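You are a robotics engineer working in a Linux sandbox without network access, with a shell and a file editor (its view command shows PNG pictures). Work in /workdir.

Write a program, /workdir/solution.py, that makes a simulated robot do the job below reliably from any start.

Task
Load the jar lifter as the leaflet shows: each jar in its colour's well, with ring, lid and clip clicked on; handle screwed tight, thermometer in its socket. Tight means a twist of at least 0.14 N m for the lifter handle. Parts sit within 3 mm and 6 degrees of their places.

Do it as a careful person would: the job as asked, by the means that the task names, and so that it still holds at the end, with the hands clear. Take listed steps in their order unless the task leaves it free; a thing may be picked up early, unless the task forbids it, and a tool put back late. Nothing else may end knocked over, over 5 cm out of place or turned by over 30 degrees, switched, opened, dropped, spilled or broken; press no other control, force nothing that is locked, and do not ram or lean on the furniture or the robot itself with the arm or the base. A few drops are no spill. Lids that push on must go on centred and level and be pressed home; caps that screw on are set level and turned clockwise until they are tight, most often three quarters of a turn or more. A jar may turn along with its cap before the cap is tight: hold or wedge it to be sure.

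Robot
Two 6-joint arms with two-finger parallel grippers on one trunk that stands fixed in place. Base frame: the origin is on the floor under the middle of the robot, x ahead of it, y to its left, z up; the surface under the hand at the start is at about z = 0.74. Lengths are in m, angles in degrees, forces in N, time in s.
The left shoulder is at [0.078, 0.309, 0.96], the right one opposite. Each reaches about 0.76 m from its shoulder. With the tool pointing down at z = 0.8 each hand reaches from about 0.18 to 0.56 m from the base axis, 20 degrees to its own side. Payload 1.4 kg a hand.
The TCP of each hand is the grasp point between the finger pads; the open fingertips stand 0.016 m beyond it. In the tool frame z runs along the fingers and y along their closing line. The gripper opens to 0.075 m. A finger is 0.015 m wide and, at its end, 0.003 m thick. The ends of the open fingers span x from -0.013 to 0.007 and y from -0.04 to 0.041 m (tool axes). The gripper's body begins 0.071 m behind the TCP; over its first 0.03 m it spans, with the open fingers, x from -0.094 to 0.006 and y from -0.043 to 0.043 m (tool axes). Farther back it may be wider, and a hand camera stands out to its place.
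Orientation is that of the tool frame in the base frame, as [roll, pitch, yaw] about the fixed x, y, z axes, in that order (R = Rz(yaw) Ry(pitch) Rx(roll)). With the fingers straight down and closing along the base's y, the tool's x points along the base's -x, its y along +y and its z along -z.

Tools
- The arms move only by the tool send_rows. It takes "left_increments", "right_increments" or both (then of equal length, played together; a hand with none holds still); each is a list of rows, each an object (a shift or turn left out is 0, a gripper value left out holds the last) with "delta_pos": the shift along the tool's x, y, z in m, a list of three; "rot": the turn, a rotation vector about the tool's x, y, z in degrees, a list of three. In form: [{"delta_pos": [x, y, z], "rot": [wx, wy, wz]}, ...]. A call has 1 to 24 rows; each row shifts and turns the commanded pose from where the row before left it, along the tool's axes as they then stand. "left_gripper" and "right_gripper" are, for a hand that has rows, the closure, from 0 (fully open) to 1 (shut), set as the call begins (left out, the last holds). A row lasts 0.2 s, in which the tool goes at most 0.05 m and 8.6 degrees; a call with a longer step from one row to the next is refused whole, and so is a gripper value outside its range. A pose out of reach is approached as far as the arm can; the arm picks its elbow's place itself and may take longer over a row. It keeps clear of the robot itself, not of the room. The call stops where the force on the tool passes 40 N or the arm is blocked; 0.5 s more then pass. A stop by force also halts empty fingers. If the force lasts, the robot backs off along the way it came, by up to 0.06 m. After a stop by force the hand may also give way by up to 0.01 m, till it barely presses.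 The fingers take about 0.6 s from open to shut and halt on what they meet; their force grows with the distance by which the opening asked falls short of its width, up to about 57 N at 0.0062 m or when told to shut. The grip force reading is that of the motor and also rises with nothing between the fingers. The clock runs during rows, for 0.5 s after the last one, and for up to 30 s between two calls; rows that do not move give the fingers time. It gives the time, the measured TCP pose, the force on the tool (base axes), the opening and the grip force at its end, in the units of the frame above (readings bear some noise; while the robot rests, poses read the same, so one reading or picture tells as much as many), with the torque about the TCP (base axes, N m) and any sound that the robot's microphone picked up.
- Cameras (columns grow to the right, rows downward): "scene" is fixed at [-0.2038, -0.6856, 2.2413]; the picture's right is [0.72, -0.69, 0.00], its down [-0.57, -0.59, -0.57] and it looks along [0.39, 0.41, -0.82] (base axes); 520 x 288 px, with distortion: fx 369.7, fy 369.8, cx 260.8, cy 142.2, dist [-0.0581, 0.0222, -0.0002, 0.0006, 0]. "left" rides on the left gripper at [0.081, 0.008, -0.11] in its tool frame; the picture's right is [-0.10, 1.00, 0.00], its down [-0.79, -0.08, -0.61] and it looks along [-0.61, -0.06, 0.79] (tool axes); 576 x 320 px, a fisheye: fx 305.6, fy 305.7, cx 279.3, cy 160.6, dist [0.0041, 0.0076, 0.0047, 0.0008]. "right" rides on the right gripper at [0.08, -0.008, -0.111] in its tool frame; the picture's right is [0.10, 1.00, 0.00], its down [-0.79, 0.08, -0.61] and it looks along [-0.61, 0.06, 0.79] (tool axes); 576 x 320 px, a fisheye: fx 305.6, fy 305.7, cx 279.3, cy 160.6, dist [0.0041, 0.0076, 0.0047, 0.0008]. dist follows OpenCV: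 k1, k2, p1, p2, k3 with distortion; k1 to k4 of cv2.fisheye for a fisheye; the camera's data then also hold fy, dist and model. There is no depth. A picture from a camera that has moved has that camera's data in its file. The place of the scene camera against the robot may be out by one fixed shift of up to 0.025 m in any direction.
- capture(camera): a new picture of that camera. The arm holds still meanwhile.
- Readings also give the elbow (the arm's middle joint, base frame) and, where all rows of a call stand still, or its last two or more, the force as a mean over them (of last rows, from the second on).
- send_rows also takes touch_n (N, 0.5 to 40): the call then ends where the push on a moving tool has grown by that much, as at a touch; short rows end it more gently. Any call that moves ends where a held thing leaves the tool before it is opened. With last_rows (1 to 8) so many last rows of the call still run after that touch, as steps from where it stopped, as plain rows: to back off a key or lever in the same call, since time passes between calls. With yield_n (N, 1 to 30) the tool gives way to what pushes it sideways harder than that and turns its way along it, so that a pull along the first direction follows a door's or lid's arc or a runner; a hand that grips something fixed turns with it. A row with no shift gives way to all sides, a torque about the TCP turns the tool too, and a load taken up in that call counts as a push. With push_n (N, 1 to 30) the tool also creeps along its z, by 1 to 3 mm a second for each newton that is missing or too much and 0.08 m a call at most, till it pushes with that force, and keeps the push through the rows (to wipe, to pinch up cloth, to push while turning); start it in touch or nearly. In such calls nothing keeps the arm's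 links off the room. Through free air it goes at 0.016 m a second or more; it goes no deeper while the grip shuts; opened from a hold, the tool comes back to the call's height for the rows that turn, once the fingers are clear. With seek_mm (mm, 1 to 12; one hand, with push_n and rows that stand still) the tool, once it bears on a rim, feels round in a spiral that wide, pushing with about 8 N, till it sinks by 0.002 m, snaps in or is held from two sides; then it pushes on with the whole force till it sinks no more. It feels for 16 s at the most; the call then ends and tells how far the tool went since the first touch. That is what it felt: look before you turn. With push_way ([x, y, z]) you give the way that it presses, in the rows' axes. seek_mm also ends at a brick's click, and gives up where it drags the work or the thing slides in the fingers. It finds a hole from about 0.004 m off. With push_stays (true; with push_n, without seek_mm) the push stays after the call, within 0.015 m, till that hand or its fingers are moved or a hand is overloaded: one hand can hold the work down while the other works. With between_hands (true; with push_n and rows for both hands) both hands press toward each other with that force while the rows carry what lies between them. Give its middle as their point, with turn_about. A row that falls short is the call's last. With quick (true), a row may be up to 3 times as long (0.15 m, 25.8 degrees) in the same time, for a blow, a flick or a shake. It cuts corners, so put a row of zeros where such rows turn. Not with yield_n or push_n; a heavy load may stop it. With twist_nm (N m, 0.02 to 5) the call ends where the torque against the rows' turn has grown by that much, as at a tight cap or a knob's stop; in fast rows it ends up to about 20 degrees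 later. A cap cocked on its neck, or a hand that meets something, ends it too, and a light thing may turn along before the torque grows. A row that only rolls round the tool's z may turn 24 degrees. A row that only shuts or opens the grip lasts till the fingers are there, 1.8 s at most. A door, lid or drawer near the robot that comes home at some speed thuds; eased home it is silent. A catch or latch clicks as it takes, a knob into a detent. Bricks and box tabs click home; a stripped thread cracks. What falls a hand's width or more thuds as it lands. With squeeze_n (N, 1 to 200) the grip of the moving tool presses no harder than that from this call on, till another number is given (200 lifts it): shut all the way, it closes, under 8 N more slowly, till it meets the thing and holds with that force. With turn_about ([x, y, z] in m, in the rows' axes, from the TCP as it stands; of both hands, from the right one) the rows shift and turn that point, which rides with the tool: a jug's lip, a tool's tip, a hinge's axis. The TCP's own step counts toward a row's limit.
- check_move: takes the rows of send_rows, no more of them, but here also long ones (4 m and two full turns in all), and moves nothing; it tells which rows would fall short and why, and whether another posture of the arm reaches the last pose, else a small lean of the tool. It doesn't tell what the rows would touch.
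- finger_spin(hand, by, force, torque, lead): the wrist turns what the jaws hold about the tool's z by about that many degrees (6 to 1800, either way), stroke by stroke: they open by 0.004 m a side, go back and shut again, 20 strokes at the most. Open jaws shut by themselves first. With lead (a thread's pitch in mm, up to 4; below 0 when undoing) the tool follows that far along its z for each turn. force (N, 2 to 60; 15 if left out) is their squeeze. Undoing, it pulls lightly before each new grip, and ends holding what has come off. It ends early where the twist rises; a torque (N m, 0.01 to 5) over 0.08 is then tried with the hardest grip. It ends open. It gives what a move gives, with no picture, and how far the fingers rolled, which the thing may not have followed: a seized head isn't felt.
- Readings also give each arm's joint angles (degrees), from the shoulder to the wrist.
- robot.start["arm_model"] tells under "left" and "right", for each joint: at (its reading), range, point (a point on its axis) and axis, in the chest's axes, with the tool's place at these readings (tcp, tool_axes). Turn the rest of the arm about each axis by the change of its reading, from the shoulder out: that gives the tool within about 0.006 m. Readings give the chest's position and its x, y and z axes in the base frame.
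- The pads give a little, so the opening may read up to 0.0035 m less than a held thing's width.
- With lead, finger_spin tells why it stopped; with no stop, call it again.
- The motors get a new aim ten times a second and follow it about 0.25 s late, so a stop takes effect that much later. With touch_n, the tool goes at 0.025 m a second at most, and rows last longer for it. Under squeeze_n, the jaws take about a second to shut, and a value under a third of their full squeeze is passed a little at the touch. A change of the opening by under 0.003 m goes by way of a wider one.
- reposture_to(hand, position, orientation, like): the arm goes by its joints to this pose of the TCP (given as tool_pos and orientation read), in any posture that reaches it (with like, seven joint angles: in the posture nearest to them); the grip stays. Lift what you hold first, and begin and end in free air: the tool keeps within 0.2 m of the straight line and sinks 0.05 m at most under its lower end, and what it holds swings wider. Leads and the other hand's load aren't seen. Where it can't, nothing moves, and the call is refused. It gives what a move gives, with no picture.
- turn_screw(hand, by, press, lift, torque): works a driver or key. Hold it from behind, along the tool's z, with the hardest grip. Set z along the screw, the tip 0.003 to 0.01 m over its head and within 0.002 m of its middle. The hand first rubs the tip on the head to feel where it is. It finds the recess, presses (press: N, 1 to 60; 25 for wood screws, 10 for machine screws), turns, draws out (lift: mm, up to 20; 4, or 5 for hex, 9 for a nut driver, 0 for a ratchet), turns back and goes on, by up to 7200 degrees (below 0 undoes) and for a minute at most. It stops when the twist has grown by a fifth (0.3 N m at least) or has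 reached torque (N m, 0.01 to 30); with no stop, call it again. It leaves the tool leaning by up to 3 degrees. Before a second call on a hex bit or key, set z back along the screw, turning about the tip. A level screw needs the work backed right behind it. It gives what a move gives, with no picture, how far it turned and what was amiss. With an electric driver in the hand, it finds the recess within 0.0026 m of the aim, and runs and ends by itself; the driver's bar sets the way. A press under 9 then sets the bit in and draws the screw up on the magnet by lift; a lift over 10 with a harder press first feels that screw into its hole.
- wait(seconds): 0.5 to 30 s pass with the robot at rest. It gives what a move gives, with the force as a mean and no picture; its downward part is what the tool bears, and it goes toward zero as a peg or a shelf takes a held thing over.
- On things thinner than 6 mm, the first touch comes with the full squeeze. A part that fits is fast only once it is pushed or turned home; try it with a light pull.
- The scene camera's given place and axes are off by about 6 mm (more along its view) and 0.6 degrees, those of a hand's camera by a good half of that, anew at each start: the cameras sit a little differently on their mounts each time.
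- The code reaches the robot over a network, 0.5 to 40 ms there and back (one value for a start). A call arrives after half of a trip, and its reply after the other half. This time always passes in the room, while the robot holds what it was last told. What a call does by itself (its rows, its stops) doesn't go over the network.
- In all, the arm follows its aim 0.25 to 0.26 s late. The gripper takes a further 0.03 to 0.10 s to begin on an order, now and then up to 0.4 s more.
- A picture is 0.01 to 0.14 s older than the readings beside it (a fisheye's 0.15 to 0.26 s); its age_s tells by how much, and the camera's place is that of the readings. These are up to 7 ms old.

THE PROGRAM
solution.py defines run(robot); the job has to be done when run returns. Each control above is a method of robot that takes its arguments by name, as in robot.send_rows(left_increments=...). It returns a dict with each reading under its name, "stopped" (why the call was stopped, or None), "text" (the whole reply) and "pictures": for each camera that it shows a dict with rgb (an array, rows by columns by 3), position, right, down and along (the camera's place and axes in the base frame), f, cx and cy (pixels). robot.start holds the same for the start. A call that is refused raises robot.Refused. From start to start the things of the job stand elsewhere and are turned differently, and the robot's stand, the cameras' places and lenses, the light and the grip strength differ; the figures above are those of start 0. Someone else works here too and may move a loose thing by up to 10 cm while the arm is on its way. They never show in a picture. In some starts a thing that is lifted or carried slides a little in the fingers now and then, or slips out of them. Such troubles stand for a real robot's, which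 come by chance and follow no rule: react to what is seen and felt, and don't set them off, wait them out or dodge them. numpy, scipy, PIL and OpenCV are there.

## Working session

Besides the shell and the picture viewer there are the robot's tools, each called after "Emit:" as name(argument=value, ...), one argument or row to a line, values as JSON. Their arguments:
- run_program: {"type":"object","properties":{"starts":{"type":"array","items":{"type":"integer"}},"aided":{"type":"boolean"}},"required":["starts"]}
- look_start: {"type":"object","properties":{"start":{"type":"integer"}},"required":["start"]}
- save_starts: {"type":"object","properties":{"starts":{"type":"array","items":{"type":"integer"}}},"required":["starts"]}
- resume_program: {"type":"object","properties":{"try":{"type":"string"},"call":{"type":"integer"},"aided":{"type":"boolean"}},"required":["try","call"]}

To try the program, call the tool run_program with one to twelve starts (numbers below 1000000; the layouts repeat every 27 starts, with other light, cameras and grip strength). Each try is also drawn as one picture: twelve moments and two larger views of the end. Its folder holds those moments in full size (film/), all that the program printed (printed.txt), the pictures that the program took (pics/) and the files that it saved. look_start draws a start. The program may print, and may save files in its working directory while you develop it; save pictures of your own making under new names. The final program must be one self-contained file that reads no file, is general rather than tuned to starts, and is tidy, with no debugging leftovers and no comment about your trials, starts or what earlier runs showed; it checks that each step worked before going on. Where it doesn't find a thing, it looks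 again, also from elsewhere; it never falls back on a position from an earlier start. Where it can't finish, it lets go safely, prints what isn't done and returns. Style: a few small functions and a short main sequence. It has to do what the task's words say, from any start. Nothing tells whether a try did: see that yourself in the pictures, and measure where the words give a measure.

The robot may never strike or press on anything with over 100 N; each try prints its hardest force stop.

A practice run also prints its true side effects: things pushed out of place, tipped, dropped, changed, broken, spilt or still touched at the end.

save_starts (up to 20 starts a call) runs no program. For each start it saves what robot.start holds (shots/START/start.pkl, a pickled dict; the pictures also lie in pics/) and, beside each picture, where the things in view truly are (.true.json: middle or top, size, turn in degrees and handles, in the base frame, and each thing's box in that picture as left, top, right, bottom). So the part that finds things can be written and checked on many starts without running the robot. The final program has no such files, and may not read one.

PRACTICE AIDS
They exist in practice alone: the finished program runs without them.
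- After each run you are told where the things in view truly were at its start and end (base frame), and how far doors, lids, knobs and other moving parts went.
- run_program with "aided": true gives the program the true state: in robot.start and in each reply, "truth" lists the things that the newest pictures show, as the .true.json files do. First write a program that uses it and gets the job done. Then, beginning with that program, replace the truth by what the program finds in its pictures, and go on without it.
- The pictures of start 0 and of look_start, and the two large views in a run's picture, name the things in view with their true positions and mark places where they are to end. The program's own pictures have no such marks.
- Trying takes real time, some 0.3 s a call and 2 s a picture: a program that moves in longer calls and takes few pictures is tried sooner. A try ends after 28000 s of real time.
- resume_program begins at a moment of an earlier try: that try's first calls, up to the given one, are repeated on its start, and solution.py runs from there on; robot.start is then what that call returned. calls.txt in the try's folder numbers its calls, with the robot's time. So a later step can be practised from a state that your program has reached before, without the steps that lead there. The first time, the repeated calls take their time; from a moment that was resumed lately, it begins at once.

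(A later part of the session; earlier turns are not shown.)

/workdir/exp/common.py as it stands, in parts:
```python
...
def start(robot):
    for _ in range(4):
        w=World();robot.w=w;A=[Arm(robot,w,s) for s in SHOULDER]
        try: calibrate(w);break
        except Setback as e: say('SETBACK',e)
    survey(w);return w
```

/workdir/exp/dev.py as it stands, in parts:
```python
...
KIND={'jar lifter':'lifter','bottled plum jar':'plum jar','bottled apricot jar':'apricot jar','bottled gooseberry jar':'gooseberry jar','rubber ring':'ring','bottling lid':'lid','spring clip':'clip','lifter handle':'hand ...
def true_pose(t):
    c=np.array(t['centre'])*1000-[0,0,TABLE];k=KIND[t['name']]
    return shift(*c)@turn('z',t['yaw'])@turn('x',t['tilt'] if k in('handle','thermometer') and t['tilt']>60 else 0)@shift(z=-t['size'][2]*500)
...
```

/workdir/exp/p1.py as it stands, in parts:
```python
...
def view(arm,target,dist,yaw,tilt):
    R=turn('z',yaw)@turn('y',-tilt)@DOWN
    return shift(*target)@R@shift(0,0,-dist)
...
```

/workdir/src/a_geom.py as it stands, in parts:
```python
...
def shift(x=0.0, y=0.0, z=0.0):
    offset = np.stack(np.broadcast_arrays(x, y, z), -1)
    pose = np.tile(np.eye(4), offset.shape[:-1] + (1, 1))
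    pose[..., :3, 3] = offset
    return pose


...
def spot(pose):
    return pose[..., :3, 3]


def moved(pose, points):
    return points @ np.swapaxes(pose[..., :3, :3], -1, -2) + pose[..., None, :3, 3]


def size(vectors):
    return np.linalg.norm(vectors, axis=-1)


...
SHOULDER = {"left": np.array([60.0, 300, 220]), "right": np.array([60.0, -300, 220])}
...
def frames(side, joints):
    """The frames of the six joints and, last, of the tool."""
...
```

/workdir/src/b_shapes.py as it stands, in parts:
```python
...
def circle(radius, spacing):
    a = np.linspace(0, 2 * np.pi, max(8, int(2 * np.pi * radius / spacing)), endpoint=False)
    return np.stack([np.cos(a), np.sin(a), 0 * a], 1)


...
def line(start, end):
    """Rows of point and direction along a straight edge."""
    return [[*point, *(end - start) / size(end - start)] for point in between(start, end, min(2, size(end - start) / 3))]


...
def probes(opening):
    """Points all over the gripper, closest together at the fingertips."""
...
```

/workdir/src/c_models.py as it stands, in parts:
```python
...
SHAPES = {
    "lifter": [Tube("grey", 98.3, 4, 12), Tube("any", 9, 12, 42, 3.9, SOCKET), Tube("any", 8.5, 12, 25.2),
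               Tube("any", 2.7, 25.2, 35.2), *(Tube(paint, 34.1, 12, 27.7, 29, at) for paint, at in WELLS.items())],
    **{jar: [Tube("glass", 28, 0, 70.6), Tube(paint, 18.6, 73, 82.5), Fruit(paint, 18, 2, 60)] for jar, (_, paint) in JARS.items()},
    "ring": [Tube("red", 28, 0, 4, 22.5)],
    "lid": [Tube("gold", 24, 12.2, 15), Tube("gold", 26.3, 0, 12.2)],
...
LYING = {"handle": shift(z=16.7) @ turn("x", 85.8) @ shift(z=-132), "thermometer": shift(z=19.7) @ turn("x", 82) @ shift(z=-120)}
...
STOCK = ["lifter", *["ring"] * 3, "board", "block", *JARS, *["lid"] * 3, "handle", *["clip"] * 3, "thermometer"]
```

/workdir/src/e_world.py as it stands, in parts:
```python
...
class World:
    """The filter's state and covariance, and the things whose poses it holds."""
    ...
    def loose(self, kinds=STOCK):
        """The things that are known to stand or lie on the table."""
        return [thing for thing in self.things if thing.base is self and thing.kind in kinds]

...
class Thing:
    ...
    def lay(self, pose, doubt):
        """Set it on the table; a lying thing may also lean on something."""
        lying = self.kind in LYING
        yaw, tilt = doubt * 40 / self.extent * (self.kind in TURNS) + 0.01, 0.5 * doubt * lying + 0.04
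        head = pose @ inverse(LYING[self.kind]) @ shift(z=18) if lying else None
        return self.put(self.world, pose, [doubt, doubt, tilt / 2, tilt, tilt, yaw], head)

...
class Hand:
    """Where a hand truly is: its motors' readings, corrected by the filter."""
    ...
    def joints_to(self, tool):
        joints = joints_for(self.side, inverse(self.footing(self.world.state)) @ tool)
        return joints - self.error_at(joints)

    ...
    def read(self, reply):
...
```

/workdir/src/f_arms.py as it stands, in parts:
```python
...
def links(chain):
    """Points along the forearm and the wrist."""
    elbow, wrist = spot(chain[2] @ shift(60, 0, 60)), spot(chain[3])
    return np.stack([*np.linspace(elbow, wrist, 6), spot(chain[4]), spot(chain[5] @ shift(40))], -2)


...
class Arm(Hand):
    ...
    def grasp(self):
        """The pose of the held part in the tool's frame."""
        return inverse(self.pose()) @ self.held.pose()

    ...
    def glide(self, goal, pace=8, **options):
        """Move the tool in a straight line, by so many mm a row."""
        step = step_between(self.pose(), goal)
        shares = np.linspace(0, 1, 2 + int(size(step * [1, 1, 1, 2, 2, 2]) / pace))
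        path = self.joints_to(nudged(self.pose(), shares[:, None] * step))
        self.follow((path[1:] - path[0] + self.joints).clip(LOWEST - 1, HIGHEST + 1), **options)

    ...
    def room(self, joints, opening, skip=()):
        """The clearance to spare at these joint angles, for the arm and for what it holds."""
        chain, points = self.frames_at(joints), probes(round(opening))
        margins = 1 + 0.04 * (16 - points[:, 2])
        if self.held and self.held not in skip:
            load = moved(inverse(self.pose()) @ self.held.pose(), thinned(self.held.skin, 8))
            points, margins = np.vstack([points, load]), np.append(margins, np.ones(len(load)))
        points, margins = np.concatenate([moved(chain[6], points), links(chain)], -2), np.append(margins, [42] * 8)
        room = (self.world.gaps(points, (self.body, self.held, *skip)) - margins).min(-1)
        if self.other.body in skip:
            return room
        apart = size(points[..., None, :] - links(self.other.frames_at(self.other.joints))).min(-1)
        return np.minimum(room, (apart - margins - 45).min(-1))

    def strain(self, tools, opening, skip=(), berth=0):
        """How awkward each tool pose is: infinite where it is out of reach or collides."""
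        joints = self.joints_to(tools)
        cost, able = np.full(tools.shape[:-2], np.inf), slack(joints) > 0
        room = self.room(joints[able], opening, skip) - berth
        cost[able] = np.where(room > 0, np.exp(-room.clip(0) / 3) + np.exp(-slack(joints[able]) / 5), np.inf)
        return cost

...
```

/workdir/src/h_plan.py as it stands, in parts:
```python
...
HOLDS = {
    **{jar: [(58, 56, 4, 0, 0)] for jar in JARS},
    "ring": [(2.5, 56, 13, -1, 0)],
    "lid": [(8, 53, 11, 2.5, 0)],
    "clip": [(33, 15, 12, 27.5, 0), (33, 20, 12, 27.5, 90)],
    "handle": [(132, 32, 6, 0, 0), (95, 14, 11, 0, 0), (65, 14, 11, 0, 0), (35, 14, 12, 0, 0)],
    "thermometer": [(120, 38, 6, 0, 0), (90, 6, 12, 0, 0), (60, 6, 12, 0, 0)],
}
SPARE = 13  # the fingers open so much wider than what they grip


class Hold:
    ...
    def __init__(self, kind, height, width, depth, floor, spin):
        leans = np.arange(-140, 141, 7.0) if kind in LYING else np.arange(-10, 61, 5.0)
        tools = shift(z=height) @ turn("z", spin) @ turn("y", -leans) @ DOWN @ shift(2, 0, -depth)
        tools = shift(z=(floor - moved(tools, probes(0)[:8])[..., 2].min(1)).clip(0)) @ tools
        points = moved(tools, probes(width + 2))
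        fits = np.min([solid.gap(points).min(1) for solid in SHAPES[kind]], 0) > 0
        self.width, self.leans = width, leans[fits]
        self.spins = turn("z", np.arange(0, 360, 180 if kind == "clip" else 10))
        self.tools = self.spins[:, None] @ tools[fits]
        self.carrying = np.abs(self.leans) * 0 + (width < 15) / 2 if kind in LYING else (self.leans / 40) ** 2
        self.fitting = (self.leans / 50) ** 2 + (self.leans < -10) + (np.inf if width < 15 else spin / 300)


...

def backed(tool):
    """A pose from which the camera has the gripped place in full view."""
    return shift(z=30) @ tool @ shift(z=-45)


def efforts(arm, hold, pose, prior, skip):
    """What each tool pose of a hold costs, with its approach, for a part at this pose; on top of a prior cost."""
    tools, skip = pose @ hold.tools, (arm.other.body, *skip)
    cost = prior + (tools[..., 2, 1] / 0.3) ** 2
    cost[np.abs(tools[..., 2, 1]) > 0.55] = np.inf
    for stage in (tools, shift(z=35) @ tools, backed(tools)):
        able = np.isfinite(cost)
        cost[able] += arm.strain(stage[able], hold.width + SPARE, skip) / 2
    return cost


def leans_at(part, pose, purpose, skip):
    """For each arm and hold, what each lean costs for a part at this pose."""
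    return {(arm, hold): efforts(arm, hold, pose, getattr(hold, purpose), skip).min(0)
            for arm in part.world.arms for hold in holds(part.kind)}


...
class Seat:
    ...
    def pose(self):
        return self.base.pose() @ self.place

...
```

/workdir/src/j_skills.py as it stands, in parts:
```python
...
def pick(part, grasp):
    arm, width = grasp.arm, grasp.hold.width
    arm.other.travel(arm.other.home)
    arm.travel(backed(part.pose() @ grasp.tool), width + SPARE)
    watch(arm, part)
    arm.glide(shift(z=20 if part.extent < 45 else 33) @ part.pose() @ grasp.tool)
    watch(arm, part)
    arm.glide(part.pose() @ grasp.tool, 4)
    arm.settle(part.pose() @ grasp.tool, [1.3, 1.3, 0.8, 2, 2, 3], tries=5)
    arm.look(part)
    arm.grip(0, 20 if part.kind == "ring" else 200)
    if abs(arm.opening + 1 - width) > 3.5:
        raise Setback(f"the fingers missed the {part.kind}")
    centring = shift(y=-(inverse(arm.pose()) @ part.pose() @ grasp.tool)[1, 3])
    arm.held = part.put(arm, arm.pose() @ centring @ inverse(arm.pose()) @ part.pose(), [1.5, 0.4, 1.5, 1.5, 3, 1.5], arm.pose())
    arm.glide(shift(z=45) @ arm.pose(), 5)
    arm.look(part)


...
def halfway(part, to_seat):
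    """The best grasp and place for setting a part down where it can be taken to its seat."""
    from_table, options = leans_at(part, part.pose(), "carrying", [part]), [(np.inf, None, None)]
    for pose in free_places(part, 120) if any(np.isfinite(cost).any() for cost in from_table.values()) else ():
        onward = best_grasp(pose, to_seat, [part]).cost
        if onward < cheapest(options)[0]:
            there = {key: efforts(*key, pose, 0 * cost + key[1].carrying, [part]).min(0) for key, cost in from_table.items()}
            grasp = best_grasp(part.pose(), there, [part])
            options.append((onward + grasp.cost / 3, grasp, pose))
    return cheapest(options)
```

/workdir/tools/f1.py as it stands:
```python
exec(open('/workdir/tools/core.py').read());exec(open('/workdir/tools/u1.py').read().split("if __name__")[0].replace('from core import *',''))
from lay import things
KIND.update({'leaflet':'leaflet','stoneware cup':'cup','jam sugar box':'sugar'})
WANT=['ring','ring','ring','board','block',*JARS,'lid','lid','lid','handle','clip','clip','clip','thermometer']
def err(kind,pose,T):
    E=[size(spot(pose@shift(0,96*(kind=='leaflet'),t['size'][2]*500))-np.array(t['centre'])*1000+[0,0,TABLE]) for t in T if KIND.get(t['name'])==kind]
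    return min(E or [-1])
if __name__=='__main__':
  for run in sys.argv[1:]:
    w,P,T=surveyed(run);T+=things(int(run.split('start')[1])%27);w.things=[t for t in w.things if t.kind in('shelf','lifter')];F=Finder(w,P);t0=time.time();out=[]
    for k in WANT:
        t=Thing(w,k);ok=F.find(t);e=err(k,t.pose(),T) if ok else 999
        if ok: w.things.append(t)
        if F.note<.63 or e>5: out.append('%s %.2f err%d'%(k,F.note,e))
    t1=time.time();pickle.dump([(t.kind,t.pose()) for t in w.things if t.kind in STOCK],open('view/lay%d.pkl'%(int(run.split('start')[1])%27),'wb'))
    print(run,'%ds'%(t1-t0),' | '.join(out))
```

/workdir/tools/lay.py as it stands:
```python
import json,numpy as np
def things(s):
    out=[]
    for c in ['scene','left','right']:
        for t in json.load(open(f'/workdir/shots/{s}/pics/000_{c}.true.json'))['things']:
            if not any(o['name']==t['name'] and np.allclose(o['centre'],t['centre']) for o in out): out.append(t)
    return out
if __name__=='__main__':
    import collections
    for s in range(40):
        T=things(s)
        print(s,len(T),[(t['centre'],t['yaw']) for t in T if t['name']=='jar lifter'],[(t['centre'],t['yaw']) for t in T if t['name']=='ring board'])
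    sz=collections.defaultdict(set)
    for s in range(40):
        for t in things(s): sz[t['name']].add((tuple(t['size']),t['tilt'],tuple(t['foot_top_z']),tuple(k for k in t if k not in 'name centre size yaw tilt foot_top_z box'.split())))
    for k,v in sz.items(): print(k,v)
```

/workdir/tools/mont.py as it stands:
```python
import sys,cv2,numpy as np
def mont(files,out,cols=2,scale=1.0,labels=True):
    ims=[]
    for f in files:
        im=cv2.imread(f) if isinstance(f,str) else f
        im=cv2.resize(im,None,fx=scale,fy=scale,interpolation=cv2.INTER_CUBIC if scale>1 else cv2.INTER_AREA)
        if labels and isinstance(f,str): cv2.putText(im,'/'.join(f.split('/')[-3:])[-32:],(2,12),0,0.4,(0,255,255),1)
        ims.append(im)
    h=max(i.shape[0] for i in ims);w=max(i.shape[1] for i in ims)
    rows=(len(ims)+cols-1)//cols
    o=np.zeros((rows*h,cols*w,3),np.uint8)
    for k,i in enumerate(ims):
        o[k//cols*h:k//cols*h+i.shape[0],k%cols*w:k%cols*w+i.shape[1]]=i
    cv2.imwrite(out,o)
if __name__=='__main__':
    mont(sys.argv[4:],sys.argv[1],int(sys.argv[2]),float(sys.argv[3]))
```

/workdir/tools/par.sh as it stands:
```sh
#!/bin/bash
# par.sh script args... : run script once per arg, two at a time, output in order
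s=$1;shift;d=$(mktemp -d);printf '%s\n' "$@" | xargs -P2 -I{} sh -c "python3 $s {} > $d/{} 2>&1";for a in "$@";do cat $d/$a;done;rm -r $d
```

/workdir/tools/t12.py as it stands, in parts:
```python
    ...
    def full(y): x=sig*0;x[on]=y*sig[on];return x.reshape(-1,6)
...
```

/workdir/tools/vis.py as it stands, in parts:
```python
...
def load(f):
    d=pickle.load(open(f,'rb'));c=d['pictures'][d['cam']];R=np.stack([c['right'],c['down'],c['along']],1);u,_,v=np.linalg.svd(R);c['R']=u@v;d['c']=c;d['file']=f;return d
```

View /workdir/runs/018_start1/film.png

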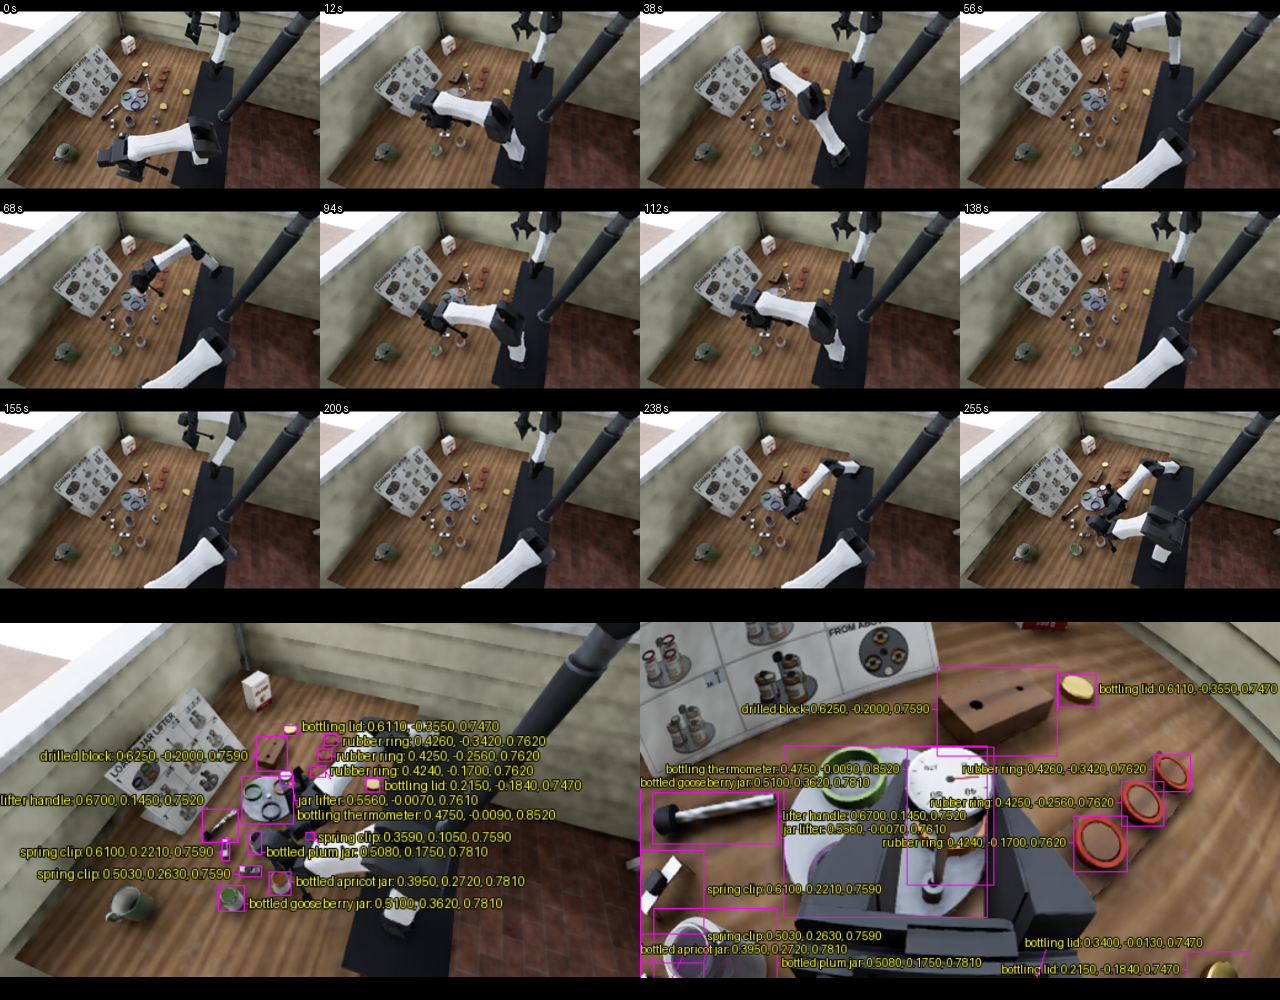

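```bash
cd /workdir && cat > /tmp/a.py <<'E'
exec(open('/workdir/tools/core.py').read())
np.set_printoptions(precision=0,suppress=True)
for run,lo in (('018_start1',87),('018_start13',83)):
  L=pickle.load(open('/workdir/runs/%s/log.pkl'%run,'rb'))
  for n,kw,r in L:
    if n>=lo:
        w=World();A=[Hand(w,s) for s in SHOULDER]
        for a in A:a.read(r)
        C=[frames(a.side,a.joints) for a in A]
        P=[moved(c[6],probes(0)) for c in C];K=[links(np.array(c)) for c in C]
        d=lambda a,b:size(a[:,None]-b).min()
        print(n,len(kw.get('left_increments',[])),A[0].joints,A[1].joints,spot(C[0][6]),'hh %.0f hl %.0f lh %.0f ll %.0f'%(d(P[0],P[1]),d(P[0],K[1]),d(K[0],P[1]),d(K[0],K[1])),[l for l in r['text'].split('\n') if 'leant' in l or 'reach' in l])
E
python3 /tmp/a.py
```

```text
87 7 [ 55.   4.   6. -12.   0.  -3.] [ 56.  60. -28. -29. -71.  82.] [205. 511. 260.] hh 361 hl 379 lh 449 ll 441 []
89 24 [  6.  41. -20. -46. -18. -42.] [ 56.  60. -27. -29. -71.  82.] [574. 333. 153.] hh 225 hl 274 lh 297 ll 289 []
90 14 [-17.  70. -63. -34. -37. -58.] [ 56.  61. -28. -28. -71.  82.] [614.  55. 125.] hh 99 hl 215 lh 139 ll 146 ['the left forearm leant on something, up to 7 N']
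92 24 [ -5.  -6.  45. -81. -22. -25.] [ 56.  61. -28. -28. -71.  82.] [403. 224. 176.] hh 72 hl 82 lh 176 ll 177 ['the left forearm leant on something, up to 6 N']
93 6 [ -5.   2.  53. -97. -22. -25.] [ 56.  61. -27. -29. -71.  82.] [404. 224. 119.] hh 58 hl 88 lh 148 ll 158 ['left hand out of reach, approached as far as the arm can: row 4 (row 4: the arm would meet the other arm; short by 0.019 m and 0.0 degrees)']
83 7 [ 54.   4.   6. -12.   1.  -2.] [ 53.  40. -12. -34. -40.  92.] [207. 510. 259.] hh 366 hl 389 lh 415 ll 427 []
85 24 [  6.  39. -17. -46. -15. -39.] [ 53.  40. -12. -34. -40.  92.] [566. 333. 156.] hh 249 hl 310 lh 275 ll 294 []
86 16 [-20.  67. -55. -39. -34. -56.] [ 53.  40. -12. -34. -40.  92.] [600.  36. 111.] hh 97 hl 225 lh 121 ll 148 ['left hand out of reach, approached as far as the arm can: row 13 (row 13: the arm would meet the other arm; short by 0.003 m and 0.0 degrees)']
```

```bash
cd /workdir && cat > /tmp/a.py <<'E'
exec(open('/workdir/tools/core.py').read())
ims=[]
for run,f in (('018_start1','11_255s'),('018_start1','10_238s'),('018_start13',None),('018_start1','03_56s')):
    p=sorted(glob.glob('runs/%s/film/*.png'%run))[-1] if f is None else 'runs/%s/film/%s.png'%(run,f)
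    im=cv2.imread(p);print(im.shape);h,w=im.shape[:2];ims.append(cv2.resize(im[:,w//6:w*5//6],(900,int(900*h/(w*2/3))),interpolation=cv2.INTER_CUBIC))
mont(ims,'view/a.png',2)
E
python3 /tmp/a.py
```

```text
(400, 640, 3)
(400, 640, 3)
(400, 640, 3)
(400, 640, 3)
```

View /workdir/view/a.png

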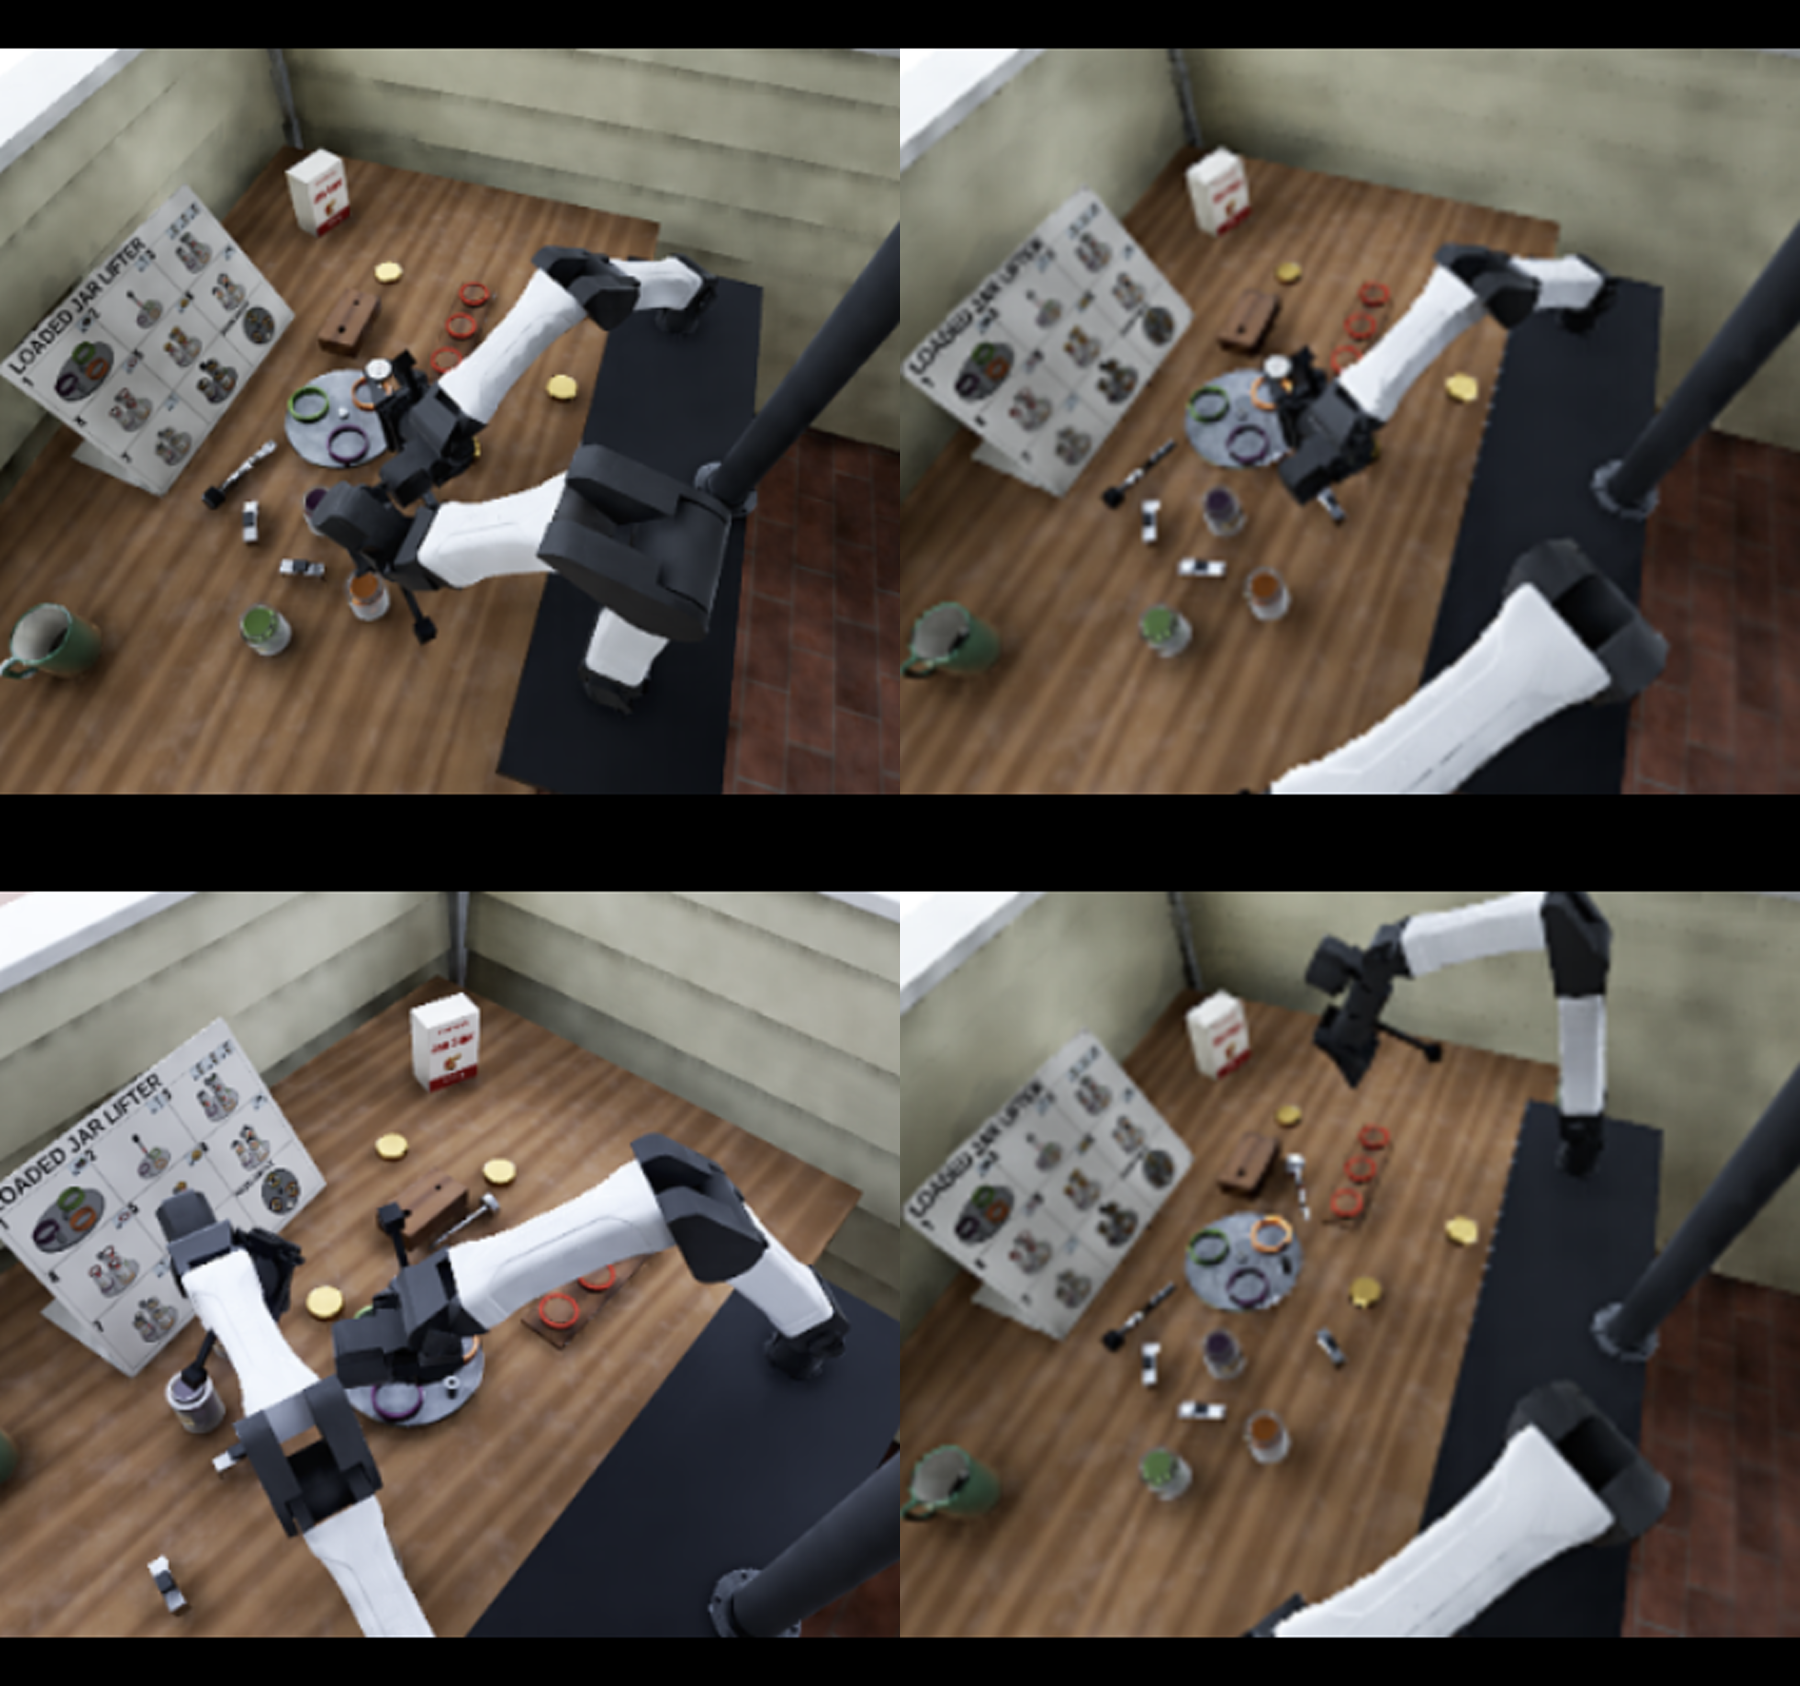

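```bash
cd /workdir && cat > /tmp/a.py <<'E'
exec(open('/workdir/tools/core.py').read())
ims=[]
def proj(c,P):
    Q=(P+[0,0,740])/1000-np.array(c['position']);R=np.array([c['right'],c['down'],c['along']]);Q=Q@R.T
    return cv2.projectPoints(Q,np.zeros(3),np.zeros(3),np.array([[c['f'],0,c['cx']],[0,c['fy'],c['cy']],[0,0,1.]]),np.array(c['dist']))[0][:,0]
for n in range(40):
    r=pickle.load(open('shots/%d/start.pkl'%n,'rb'));r['stopped']=None;r.setdefault('text','');c=r['pictures']['scene'];w=World()
    for s in SHOULDER:
        a=Hand(w,s);a.read(r);ch=frames(s,a.joints)
        v=spot(ch[4])+[0,0,740]-np.array(c['position'])*1000;side=abs(v@ch[3][:3,1])/size(v)
        P=np.vstack([moved(ch[4],np.array([[x,0,z] for x in(0,50,100) for z in (-30,0,30)])),links(np.array(ch))[:6]]);px=proj(c,P);m=px[1]
        H,W=c['rgb'].shape[:2]
        if side>.55 and 30<m[0]<W-30 and 30<m[1]<H-30 and len(ims)<4:
            k=4.5;im=cv2.warpAffine(c['rgb'][...,::-1].copy(),np.array([[k,0,225-k*m[0]],[0,k,225-k*m[1]]]),(450,450),flags=cv2.INTER_CUBIC);im=(255*(im/255)**.6).astype('u1')
            for p in px: cv2.circle(im,tuple((225+k*(p-m)).astype(int)),2,(0,255,0),-1)
            ims.append(im)
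mont(ims,'view/a.png',4)
E
python3 /tmp/a.py
```

```text
(no output)
```

View /workdir/view/a.png

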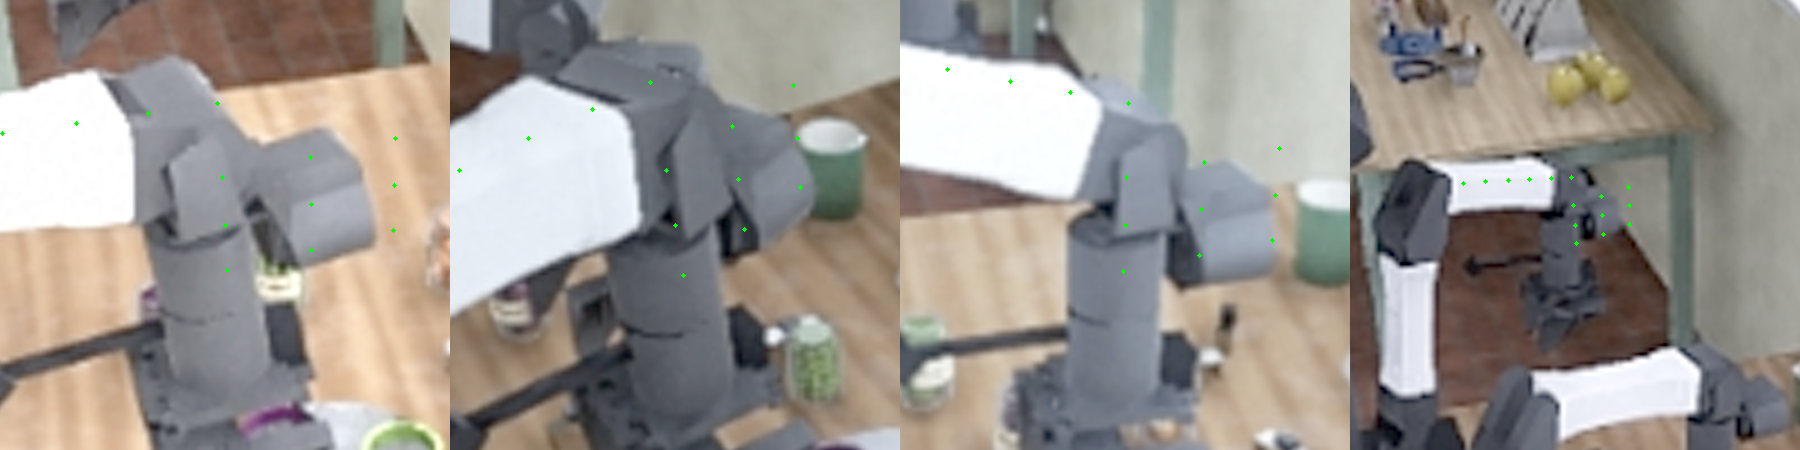

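```bash
cd /workdir && python3 - <<'E'
s=open('src/f_arms.py').read()
s=s.replace('''    """Points along the forearm and the wrist."""
    elbow, wrist = spot(chain[2] @ shift(60, 0, 60)), spot(chain[3])
    return np.stack([*np.linspace(elbow, wrist, 6), spot(chain[4]), spot(chain[5] @ shift(40))], -2)''','''    """Points along the forearm and the wrist's motor."""
    forearm = np.linspace(spot(chain[2] @ shift(60, 0, 60)), spot(chain[3]), 6)
    return np.stack([*forearm, *(spot(chain[4] @ shift(x)) for x in (0, 40, 78))], -2)''').replace("[42] * 8","[42] * 9")
open('src/f_arms.py','w').write(s)
s=open('src/j_skills.py').read()
s=s.replace("0 * cost + key[1].carrying","np.where(np.isfinite(cost), key[1].carrying, np.inf)")
open('src/j_skills.py','w').write(s)
E
sleep 200; cat /tmp/f1.txt; ls view
```

```text
014_start19 26s handle 0.62 err1
014_start2 27s handle 0.60 err2
014_start7 27s 
015_start9 24s 
016_start27 23s 
016_start31 25s plum jar 0.62 err1
016_start39 22s 
016_start41 23s 
016_start42 24s thermometer 0.63 err9
016_start43 24s plum jar 0.59 err2 | thermometer 0.61 err15
016_start44 23s 
016_start49 27s gooseberry jar 0.61 err6 | thermometer 0.52 err999
016_start53 28s plum jar 0.58 err1
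a.png
b.png
cal.pkl
cal2.pkl
fits.pkl
kin.pkl
lay0.pkl
lay1.pkl
lay11.pkl
lay12.pkl
lay13.pkl
lay14.pkl
lay15.pkl
lay16.pkl
lay17.pkl
lay19.pkl
lay2.pkl
lay21.pkl
lay22.pkl
lay23.pkl
lay24.pkl
lay26.pkl
lay3.pkl
lay4.pkl
lay5.pkl
lay7.pkl
lay9.pkl
lay_a.png
lay_b.png
lif.pkl
mounts.pkl
r4.png
r5.png
tints.pkl
wood.pkl
```

```bash
cd /workdir && cat > tools/wl.py <<'E'
exec(open('/workdir/tools/core.py').read())
LAYS=sorted(int(f.split('lay')[-1][:-4]) for f in glob.glob('/workdir/view/lay[0-9]*.pkl'))
def world(n):
    w=World();A=[Arm(Dummy,w,s) for s in SHOULDER]
    for a in A: a.joints=a.aim=a.joints_to(a.home)
    for k,P in pickle.load(open('/workdir/view/lay%d.pkl'%n,'rb')):
        t=next(t for t in w.stock if t.kind==k and t not in w.things);w.things.append(t.lay(P,1))
    return w
def rad(t): return min(size((spot(t.pose()@shift(z=125*(t.kind in LYING)))-s)[:2]) for s in SHOULDER.values())
E
cat > tools/g1.py <<'E'
exec(open('/workdir/tools/wl.py').read())
for n in map(int,sys.argv[1:]):
    w=world(n);out=[]
    for t in w.loose(HOLDS):
        m=lambda skip:min(c.min() for c in leans_at(t,t.pose(),'carrying',skip).values())
        c=m([t])
        if c>2.5 or t.kind in LYING:
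            s='%s r%d %.1f'%(t.kind[:5],rad(t),c)
            if not np.isfinite(c):
                s+=' loose %.1f all %.1f'%(m(w.loose(HOLDS)),m(w.loose()))
            out.append(s)
    print(n,' | '.join(out))
E
tools/par.sh tools/g1.py $(ls view | sed -n 's/lay\([0-9]*\).pkl/\1/p' | sort -n)
```

```text
Traceback (most recent call last):
  File "/workdir/tools/g1.py", line 3, in <module>
    w=world(n);out=[]
  File "<string>", line 7, in world
StopIteration
1 handl r624 inf loose inf all inf | therm r489 0.1
Traceback (most recent call last):
  File "/workdir/tools/g1.py", line 3, in <module>
    w=world(n);out=[]
  File "<string>", line 7, in world
StopIteration
3 handl r635 0.7 | therm r303 0.0
Traceback (most recent call last):
  File "/workdir/tools/g1.py", line 3, in <module>
    w=world(n);out=[]
  File "<string>", line 7, in world
StopIteration
5 handl r728 inf loose inf all inf | therm r302 0.2
Traceback (most recent call last):
  File "/workdir/tools/g1.py", line 3, in <module>
    w=world(n);out=[]
  File "<string>", line 7, in world
StopIteration
Traceback (most recent call last):
  File "/workdir/tools/g1.py", line 3, in <module>
    w=world(n);out=[]
  File "<string>", line 7, in world
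StopIteration
11 handl r673 inf loose inf all 1.1 | therm r429 0.1
Traceback (most recent call last):
  File "/workdir/tools/g1.py", line 3, in <module>
    w=world(n);out=[]
  File "<string>", line 7, in world
StopIteration
13 handl r460 0.2 | therm r462 0.2
Traceback (most recent call last):
  File "/workdir/tools/g1.py", line 3, in <module>
    w=world(n);out=[]
  File "<string>", line 7, in world
StopIteration
Traceback (most recent call last):
  File "/workdir/tools/g1.py", line 3, in <module>
    w=world(n);out=[]
  File "<string>", line 7, in world
StopIteration
Traceback (most recent call last):
  File "/workdir/tools/g1.py", line 3, in <module>
    w=world(n);out=[]
  File "<string>", line 7, in world
StopIteration
Traceback (most recent call last):
  File "/workdir/tools/g1.py", line 3, in <module>
    w=world(n);out=[]
  File "<string>", line 7, in world
StopIteration
Traceback (most recent call last):
  File "/workdir/tools/g1.py", line 3, in <module>
    w=world(n);out=[]
  File "<string>", line 7, in world
StopIteration
21 lid r723 inf loose inf all inf | handl r537 0.2 | therm r606 0.1
Traceback (most recent call last):
  File "/workdir/tools/g1.py", line 3, in <module>
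    w=world(n);out=[]
  File "<string>", line 7, in world
StopIteration
23 handl r636 inf loose inf all inf | therm r270 0.1
24 handl r629 inf loose inf all inf | therm r571 0.5
Traceback (most recent call last):
  File "/workdir/tools/g1.py", line 3, in <module>
    w=world(n);out=[]
  File "<string>", line 7, in world
StopIteration
```

```bash
cd /workdir && python3 - <<'E'
import pickle,glob
for f in glob.glob('view/lay[0-9]*.pkl'):
    L=pickle.load(open(f,'rb'));K=[k for k,_ in L]
    if K.count('lifter')!=1: print(f,K)
print([k for k,_ in pickle.load(open('view/lay0.pkl','rb'))])
E
cat tools/u1.py | head -20
```

```text
['lifter', 'ring', 'ring', 'ring', 'ring', 'ring', 'ring', 'board', 'board', 'block', 'block', 'gooseberry jar', 'gooseberry jar', 'apricot jar', 'apricot jar', 'plum jar', 'plum jar', 'lid', 'lid', 'lid', 'lid', 'lid', 'lid', 'handle', 'handle', 'clip', 'clip', 'clip', 'clip', 'clip', 'clip', 'thermometer', 'thermometer']
from core import *
def surveyed(run):
    N=snaps(run);w,_,_,_=snap(run,max(n for n in N if n<=46));P=[];T=[]
    for n in N:
        d=pickle.load(gzip.open('/workdir/runs/%s/snap%04d.pkl'%(run,n)));i=int(d['cam']=='right');a=w.arms[i]
        if n<=46 and d['arms'][i]['opening']<5:
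            vars(a).update(d['arms'][i]);w.state[a.play]=0;P.append(Picture(d['pic'],a));T+=d['truth']
    return w,P,T
if __name__=='__main__':
  ims=[]
  for run in sys.argv[1:]:
    w,P,T=surveyed(run);x,y=np.mgrid[860:160:-1.4,650:-650:-1.4];G=np.stack([x,y,0*x+14],-1);S=0;W=1e-9
    for p in P:
        c=moved(inverse(p.camera),G);u=p.project(c).astype('f4');k=lookup(p.free,u)*(300/size(c))**6;S=S+cv2.remap(p.rgb,u[...,0],u[...,1],1)*k[...,None];W=W+k
    ims.append((S/W[...,None])[...,::-1].astype('u1'))
  mont(ims,'view/a.png',2)
```

```bash
cd /workdir && sed -i 's/        if ok: w.things.append(t)//' tools/f1.py && cat > /tmp/a.py <<'E'
exec(open('/workdir/tools/core.py').read())
from lay import things
for n in range(27):
    f='view/lay%d.pkl'%n;L=pickle.load(open(f,'rb')) if os.path.exists(f) else [];M=[]
    for k,P in L:
        if not any(k==j and np.allclose(P,Q) for j,Q in M): M.append((k,P))
    T=things(n)
    for s in glob.glob('runs/01[4-8]_start*'):
        if int(s.split('start')[1])%27==n:
            for g in sorted(glob.glob(s+'/snap*'))[:25]: T+=pickle.load(gzip.open(g))['truth']
    for t in T:
        k=KIND.get(t['name'])
        if k and [j for j,_ in M].count(k)<STOCK.count(k):
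            P=true_pose(t)
            if k in LYING: P=shift(z=-moved(P,np.vstack([s.skin for s in SHAPES[k]]))[:,2].min())@P
            else: P[2,3]=20*(k=='ring')
            if not any(k==j and size(spot(P-Q))<30 for j,Q in M): M.append((k,P));print(n,k[:5],end='; ') if L else 0
    if len(M)!=17: print('\n',n,set(STOCK)-{k for k,_ in M},len(M))
    pickle.dump(M,open(f,'wb'))
E
python3 /tmp/a.py;echo; tools/par.sh tools/g1.py $(seq 0 26)
```

```text
 6 {'block'} 16

 8 {'block'} 16

 10 {'block'} 16

 18 {'block'} 16

 20 {'block'} 16
22 therm; 
 25 {'block'} 16

0 lid r681 inf loose inf all 2.0 | handl r543 0.4 | therm r260 0.0
1 handl r624 inf loose inf all inf | therm r489 0.1
2 handl r644 inf loose inf all inf | therm r630 0.2
3 handl r635 0.7 | therm r303 0.0
4 handl r549 0.4 | therm r711 0.7
5 handl r728 inf loose inf all inf | therm r302 0.2
6 therm r216 0.1 | handl r621 3.8
7 handl r565 0.5 | therm r567 0.2
8 lid r644 inf loose 1.3 all 1.3 | therm r316 0.2 | handl r618 1.9
9 handl r351 0.1 | therm r702 inf loose inf all inf
10 therm r507 0.1 | handl r643 inf loose inf all inf
11 handl r673 inf loose inf all 1.1 | therm r429 0.1
12 lid r657 inf loose inf all 1.4 | handl r512 0.2 | therm r474 0.1
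13 handl r460 0.2 | therm r462 0.2
14 handl r623 0.2 | therm r483 0.2
15 lid r688 inf loose inf all inf | handl r605 0.7 | therm r601 0.1
16 handl r662 0.9 | therm r470 0.1
17 lid r741 inf loose inf all inf | handl r636 0.5 | therm r558 0.4
18 therm r393 0.0 | handl r715 inf loose inf all 0.9
19 handl r632 inf loose inf all 3.3 | therm r230 0.1
20 therm r685 0.6 | handl r638 2.5
21 lid r723 inf loose inf all inf | handl r537 0.2 | therm r606 0.1
22 handl r476 0.3 | therm r695 inf loose inf all inf
23 handl r636 inf loose inf all inf | therm r270 0.1
24 handl r629 inf loose inf all inf | therm r571 0.5
25 therm r713 inf loose inf all inf | clip r617 inf loose 0.8 all 0.8 | handl r534 0.2
26 handl r485 0.2 | therm r435 0.1
```

```bash
cd /workdir && python3 - <<'E'
s=open('src/h_plan.py').read()
s=s.replace('''    "handle": [(132, 32, 6, 0, 0), (95, 14, 11, 0, 0), (65, 14, 11, 0, 0), (35, 14, 12, 0, 0)],
    "thermometer": [(120, 38, 6, 0, 0), (90, 6, 12, 0, 0), (60, 6, 12, 0, 0)],
}
SPARE = 13  # the fingers open so much wider than what they grip
''','''    "handle": [(132, 32, 6, 0, 0), *((height, 14, 12, 0, 0) for height in (105, 85, 60, 35))],
    "thermometer": [(120, 38, 6, 0, 0), *((height, 6, 12, 0, 0) for height in (100, 80, 55))],
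}
''')
s=s.replace("self.width, self.leans = width, leans[fits]","self.width, self.opening, leans = width, width + (9 if width < 15 else 13), leans[fits]")
s=s.replace('''180 if kind == "clip" else 10))''','''180 if kind == "clip" else 6))''')
s=s.replace('''        self.carrying = np.abs(self.leans) * 0 + (width < 15) / 2 if kind in LYING else (self.leans / 40) ** 2
        self.fitting = (self.leans / 50) ** 2 + (self.leans < -10) + (np.inf if width < 15 else spin / 300)
''','''        self.carrying = np.full(len(leans), abs(height - 90) / 50) if kind in LYING else (leans / 40) ** 2
        self.fitting = (leans / 50) ** 2 + (leans < -10) + (np.inf if width < 15 else spin / 300)
''')
s=s.replace('''def backed(tool):
    """A pose from which the camera has the gripped place in full view."""
    return shift(z=30) @ tool @ shift(z=-45)
''','''def raised(tool, distance):
    """The tool moved upward, but not along its closing line."""
    way = tool[..., 2, :3] * [1, 0, 1]
    return tool @ shift(*np.moveaxis(way, -1, 0) * distance / (size(way) + 1e-9))


def backed(tool):
    """A pose from which the camera has the gripped place in full view."""
    return raised(tool, 30) @ shift(z=-45)
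''')
s=s.replace('''    cost = prior + (tools[..., 2, 1] / 0.3) ** 2
    cost[np.abs(tools[..., 2, 1]) > 0.55] = np.inf
    for stage in (tools, shift(z=35) @ tools, backed(tools)):
        able = np.isfinite(cost)
        cost[able] += arm.strain(stage[able], hold.width + SPARE, skip) / 2''','''    cost = np.where(tools[..., 2, 2] < 0.1, prior + (tools[..., 2, 1] / 0.4) ** 2, np.inf)
    for stage in (tools, shift(z=35) @ tools, backed(tools)):
        able = np.isfinite(cost)
        cost[able] += arm.strain(stage[able], hold.opening, skip) / 2''')
open('src/h_plan.py','w').write(s)
s=open('src/j_skills.py').read()
s=s.replace("width + SPARE","grasp.hold.opening").replace("arm.glide(shift(z=20 if part.extent < 45 else 33) @ part.pose() @ grasp.tool)","arm.glide(raised(part.pose() @ grasp.tool, 20 if part.extent < 45 or width < 15 else 33))")
open('src/j_skills.py','w').write(s)
E
time tools/par.sh tools/g1.py $(seq 0 26)
```

```text
0 lid r681 inf loose inf all 1.9 | handl r543 0.3 | therm r260 0.2
1 handl r624 1.3 | therm r489 0.3
2 handl r644 inf loose inf all 2.2 | therm r630 0.7
3 handl r635 0.5 | therm r303 0.2
4 handl r549 0.3 | therm r711 0.4
5 handl r728 inf loose inf all inf | therm r302 0.2
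6 therm r216 0.6 | handl r621 1.4
7 handl r565 0.4 | therm r567 0.3
8 lid r644 inf loose 1.3 all 1.3 | therm r316 0.2 | handl r618 0.8
9 handl r351 0.1 | therm r702 4.5
10 therm r507 0.3 | handl r643 2.0
11 handl r673 1.4 | therm r429 0.2
12 handl r512 0.2 | therm r474 0.2
13 handl r460 0.4 | therm r462 0.2
14 handl r623 0.2 | therm r483 0.2
15 lid r688 inf loose inf all inf | handl r605 0.2 | therm r601 0.6
16 handl r662 0.3 | therm r470 0.2
17 lid r741 inf loose inf all inf | handl r636 0.3 | therm r558 0.3
18 therm r393 0.2 | handl r715 3.7
19 handl r632 2.1 | therm r230 0.2
20 therm r685 0.3 | handl r638 1.5
21 lid r723 inf loose inf all inf | handl r537 0.2 | therm r606 0.2
22 handl r476 0.2 | therm r695 3.4
23 handl r636 1.8 | therm r270 0.2
24 handl r629 1.6 | therm r571 0.5
25 therm r713 3.7 | clip r617 inf loose 0.8 all 0.8 | handl r534 0.2
26 handl r485 0.2 | therm r435 0.6
real	2m35.692s
user	4m29.923s
sys	0m10.678s
```

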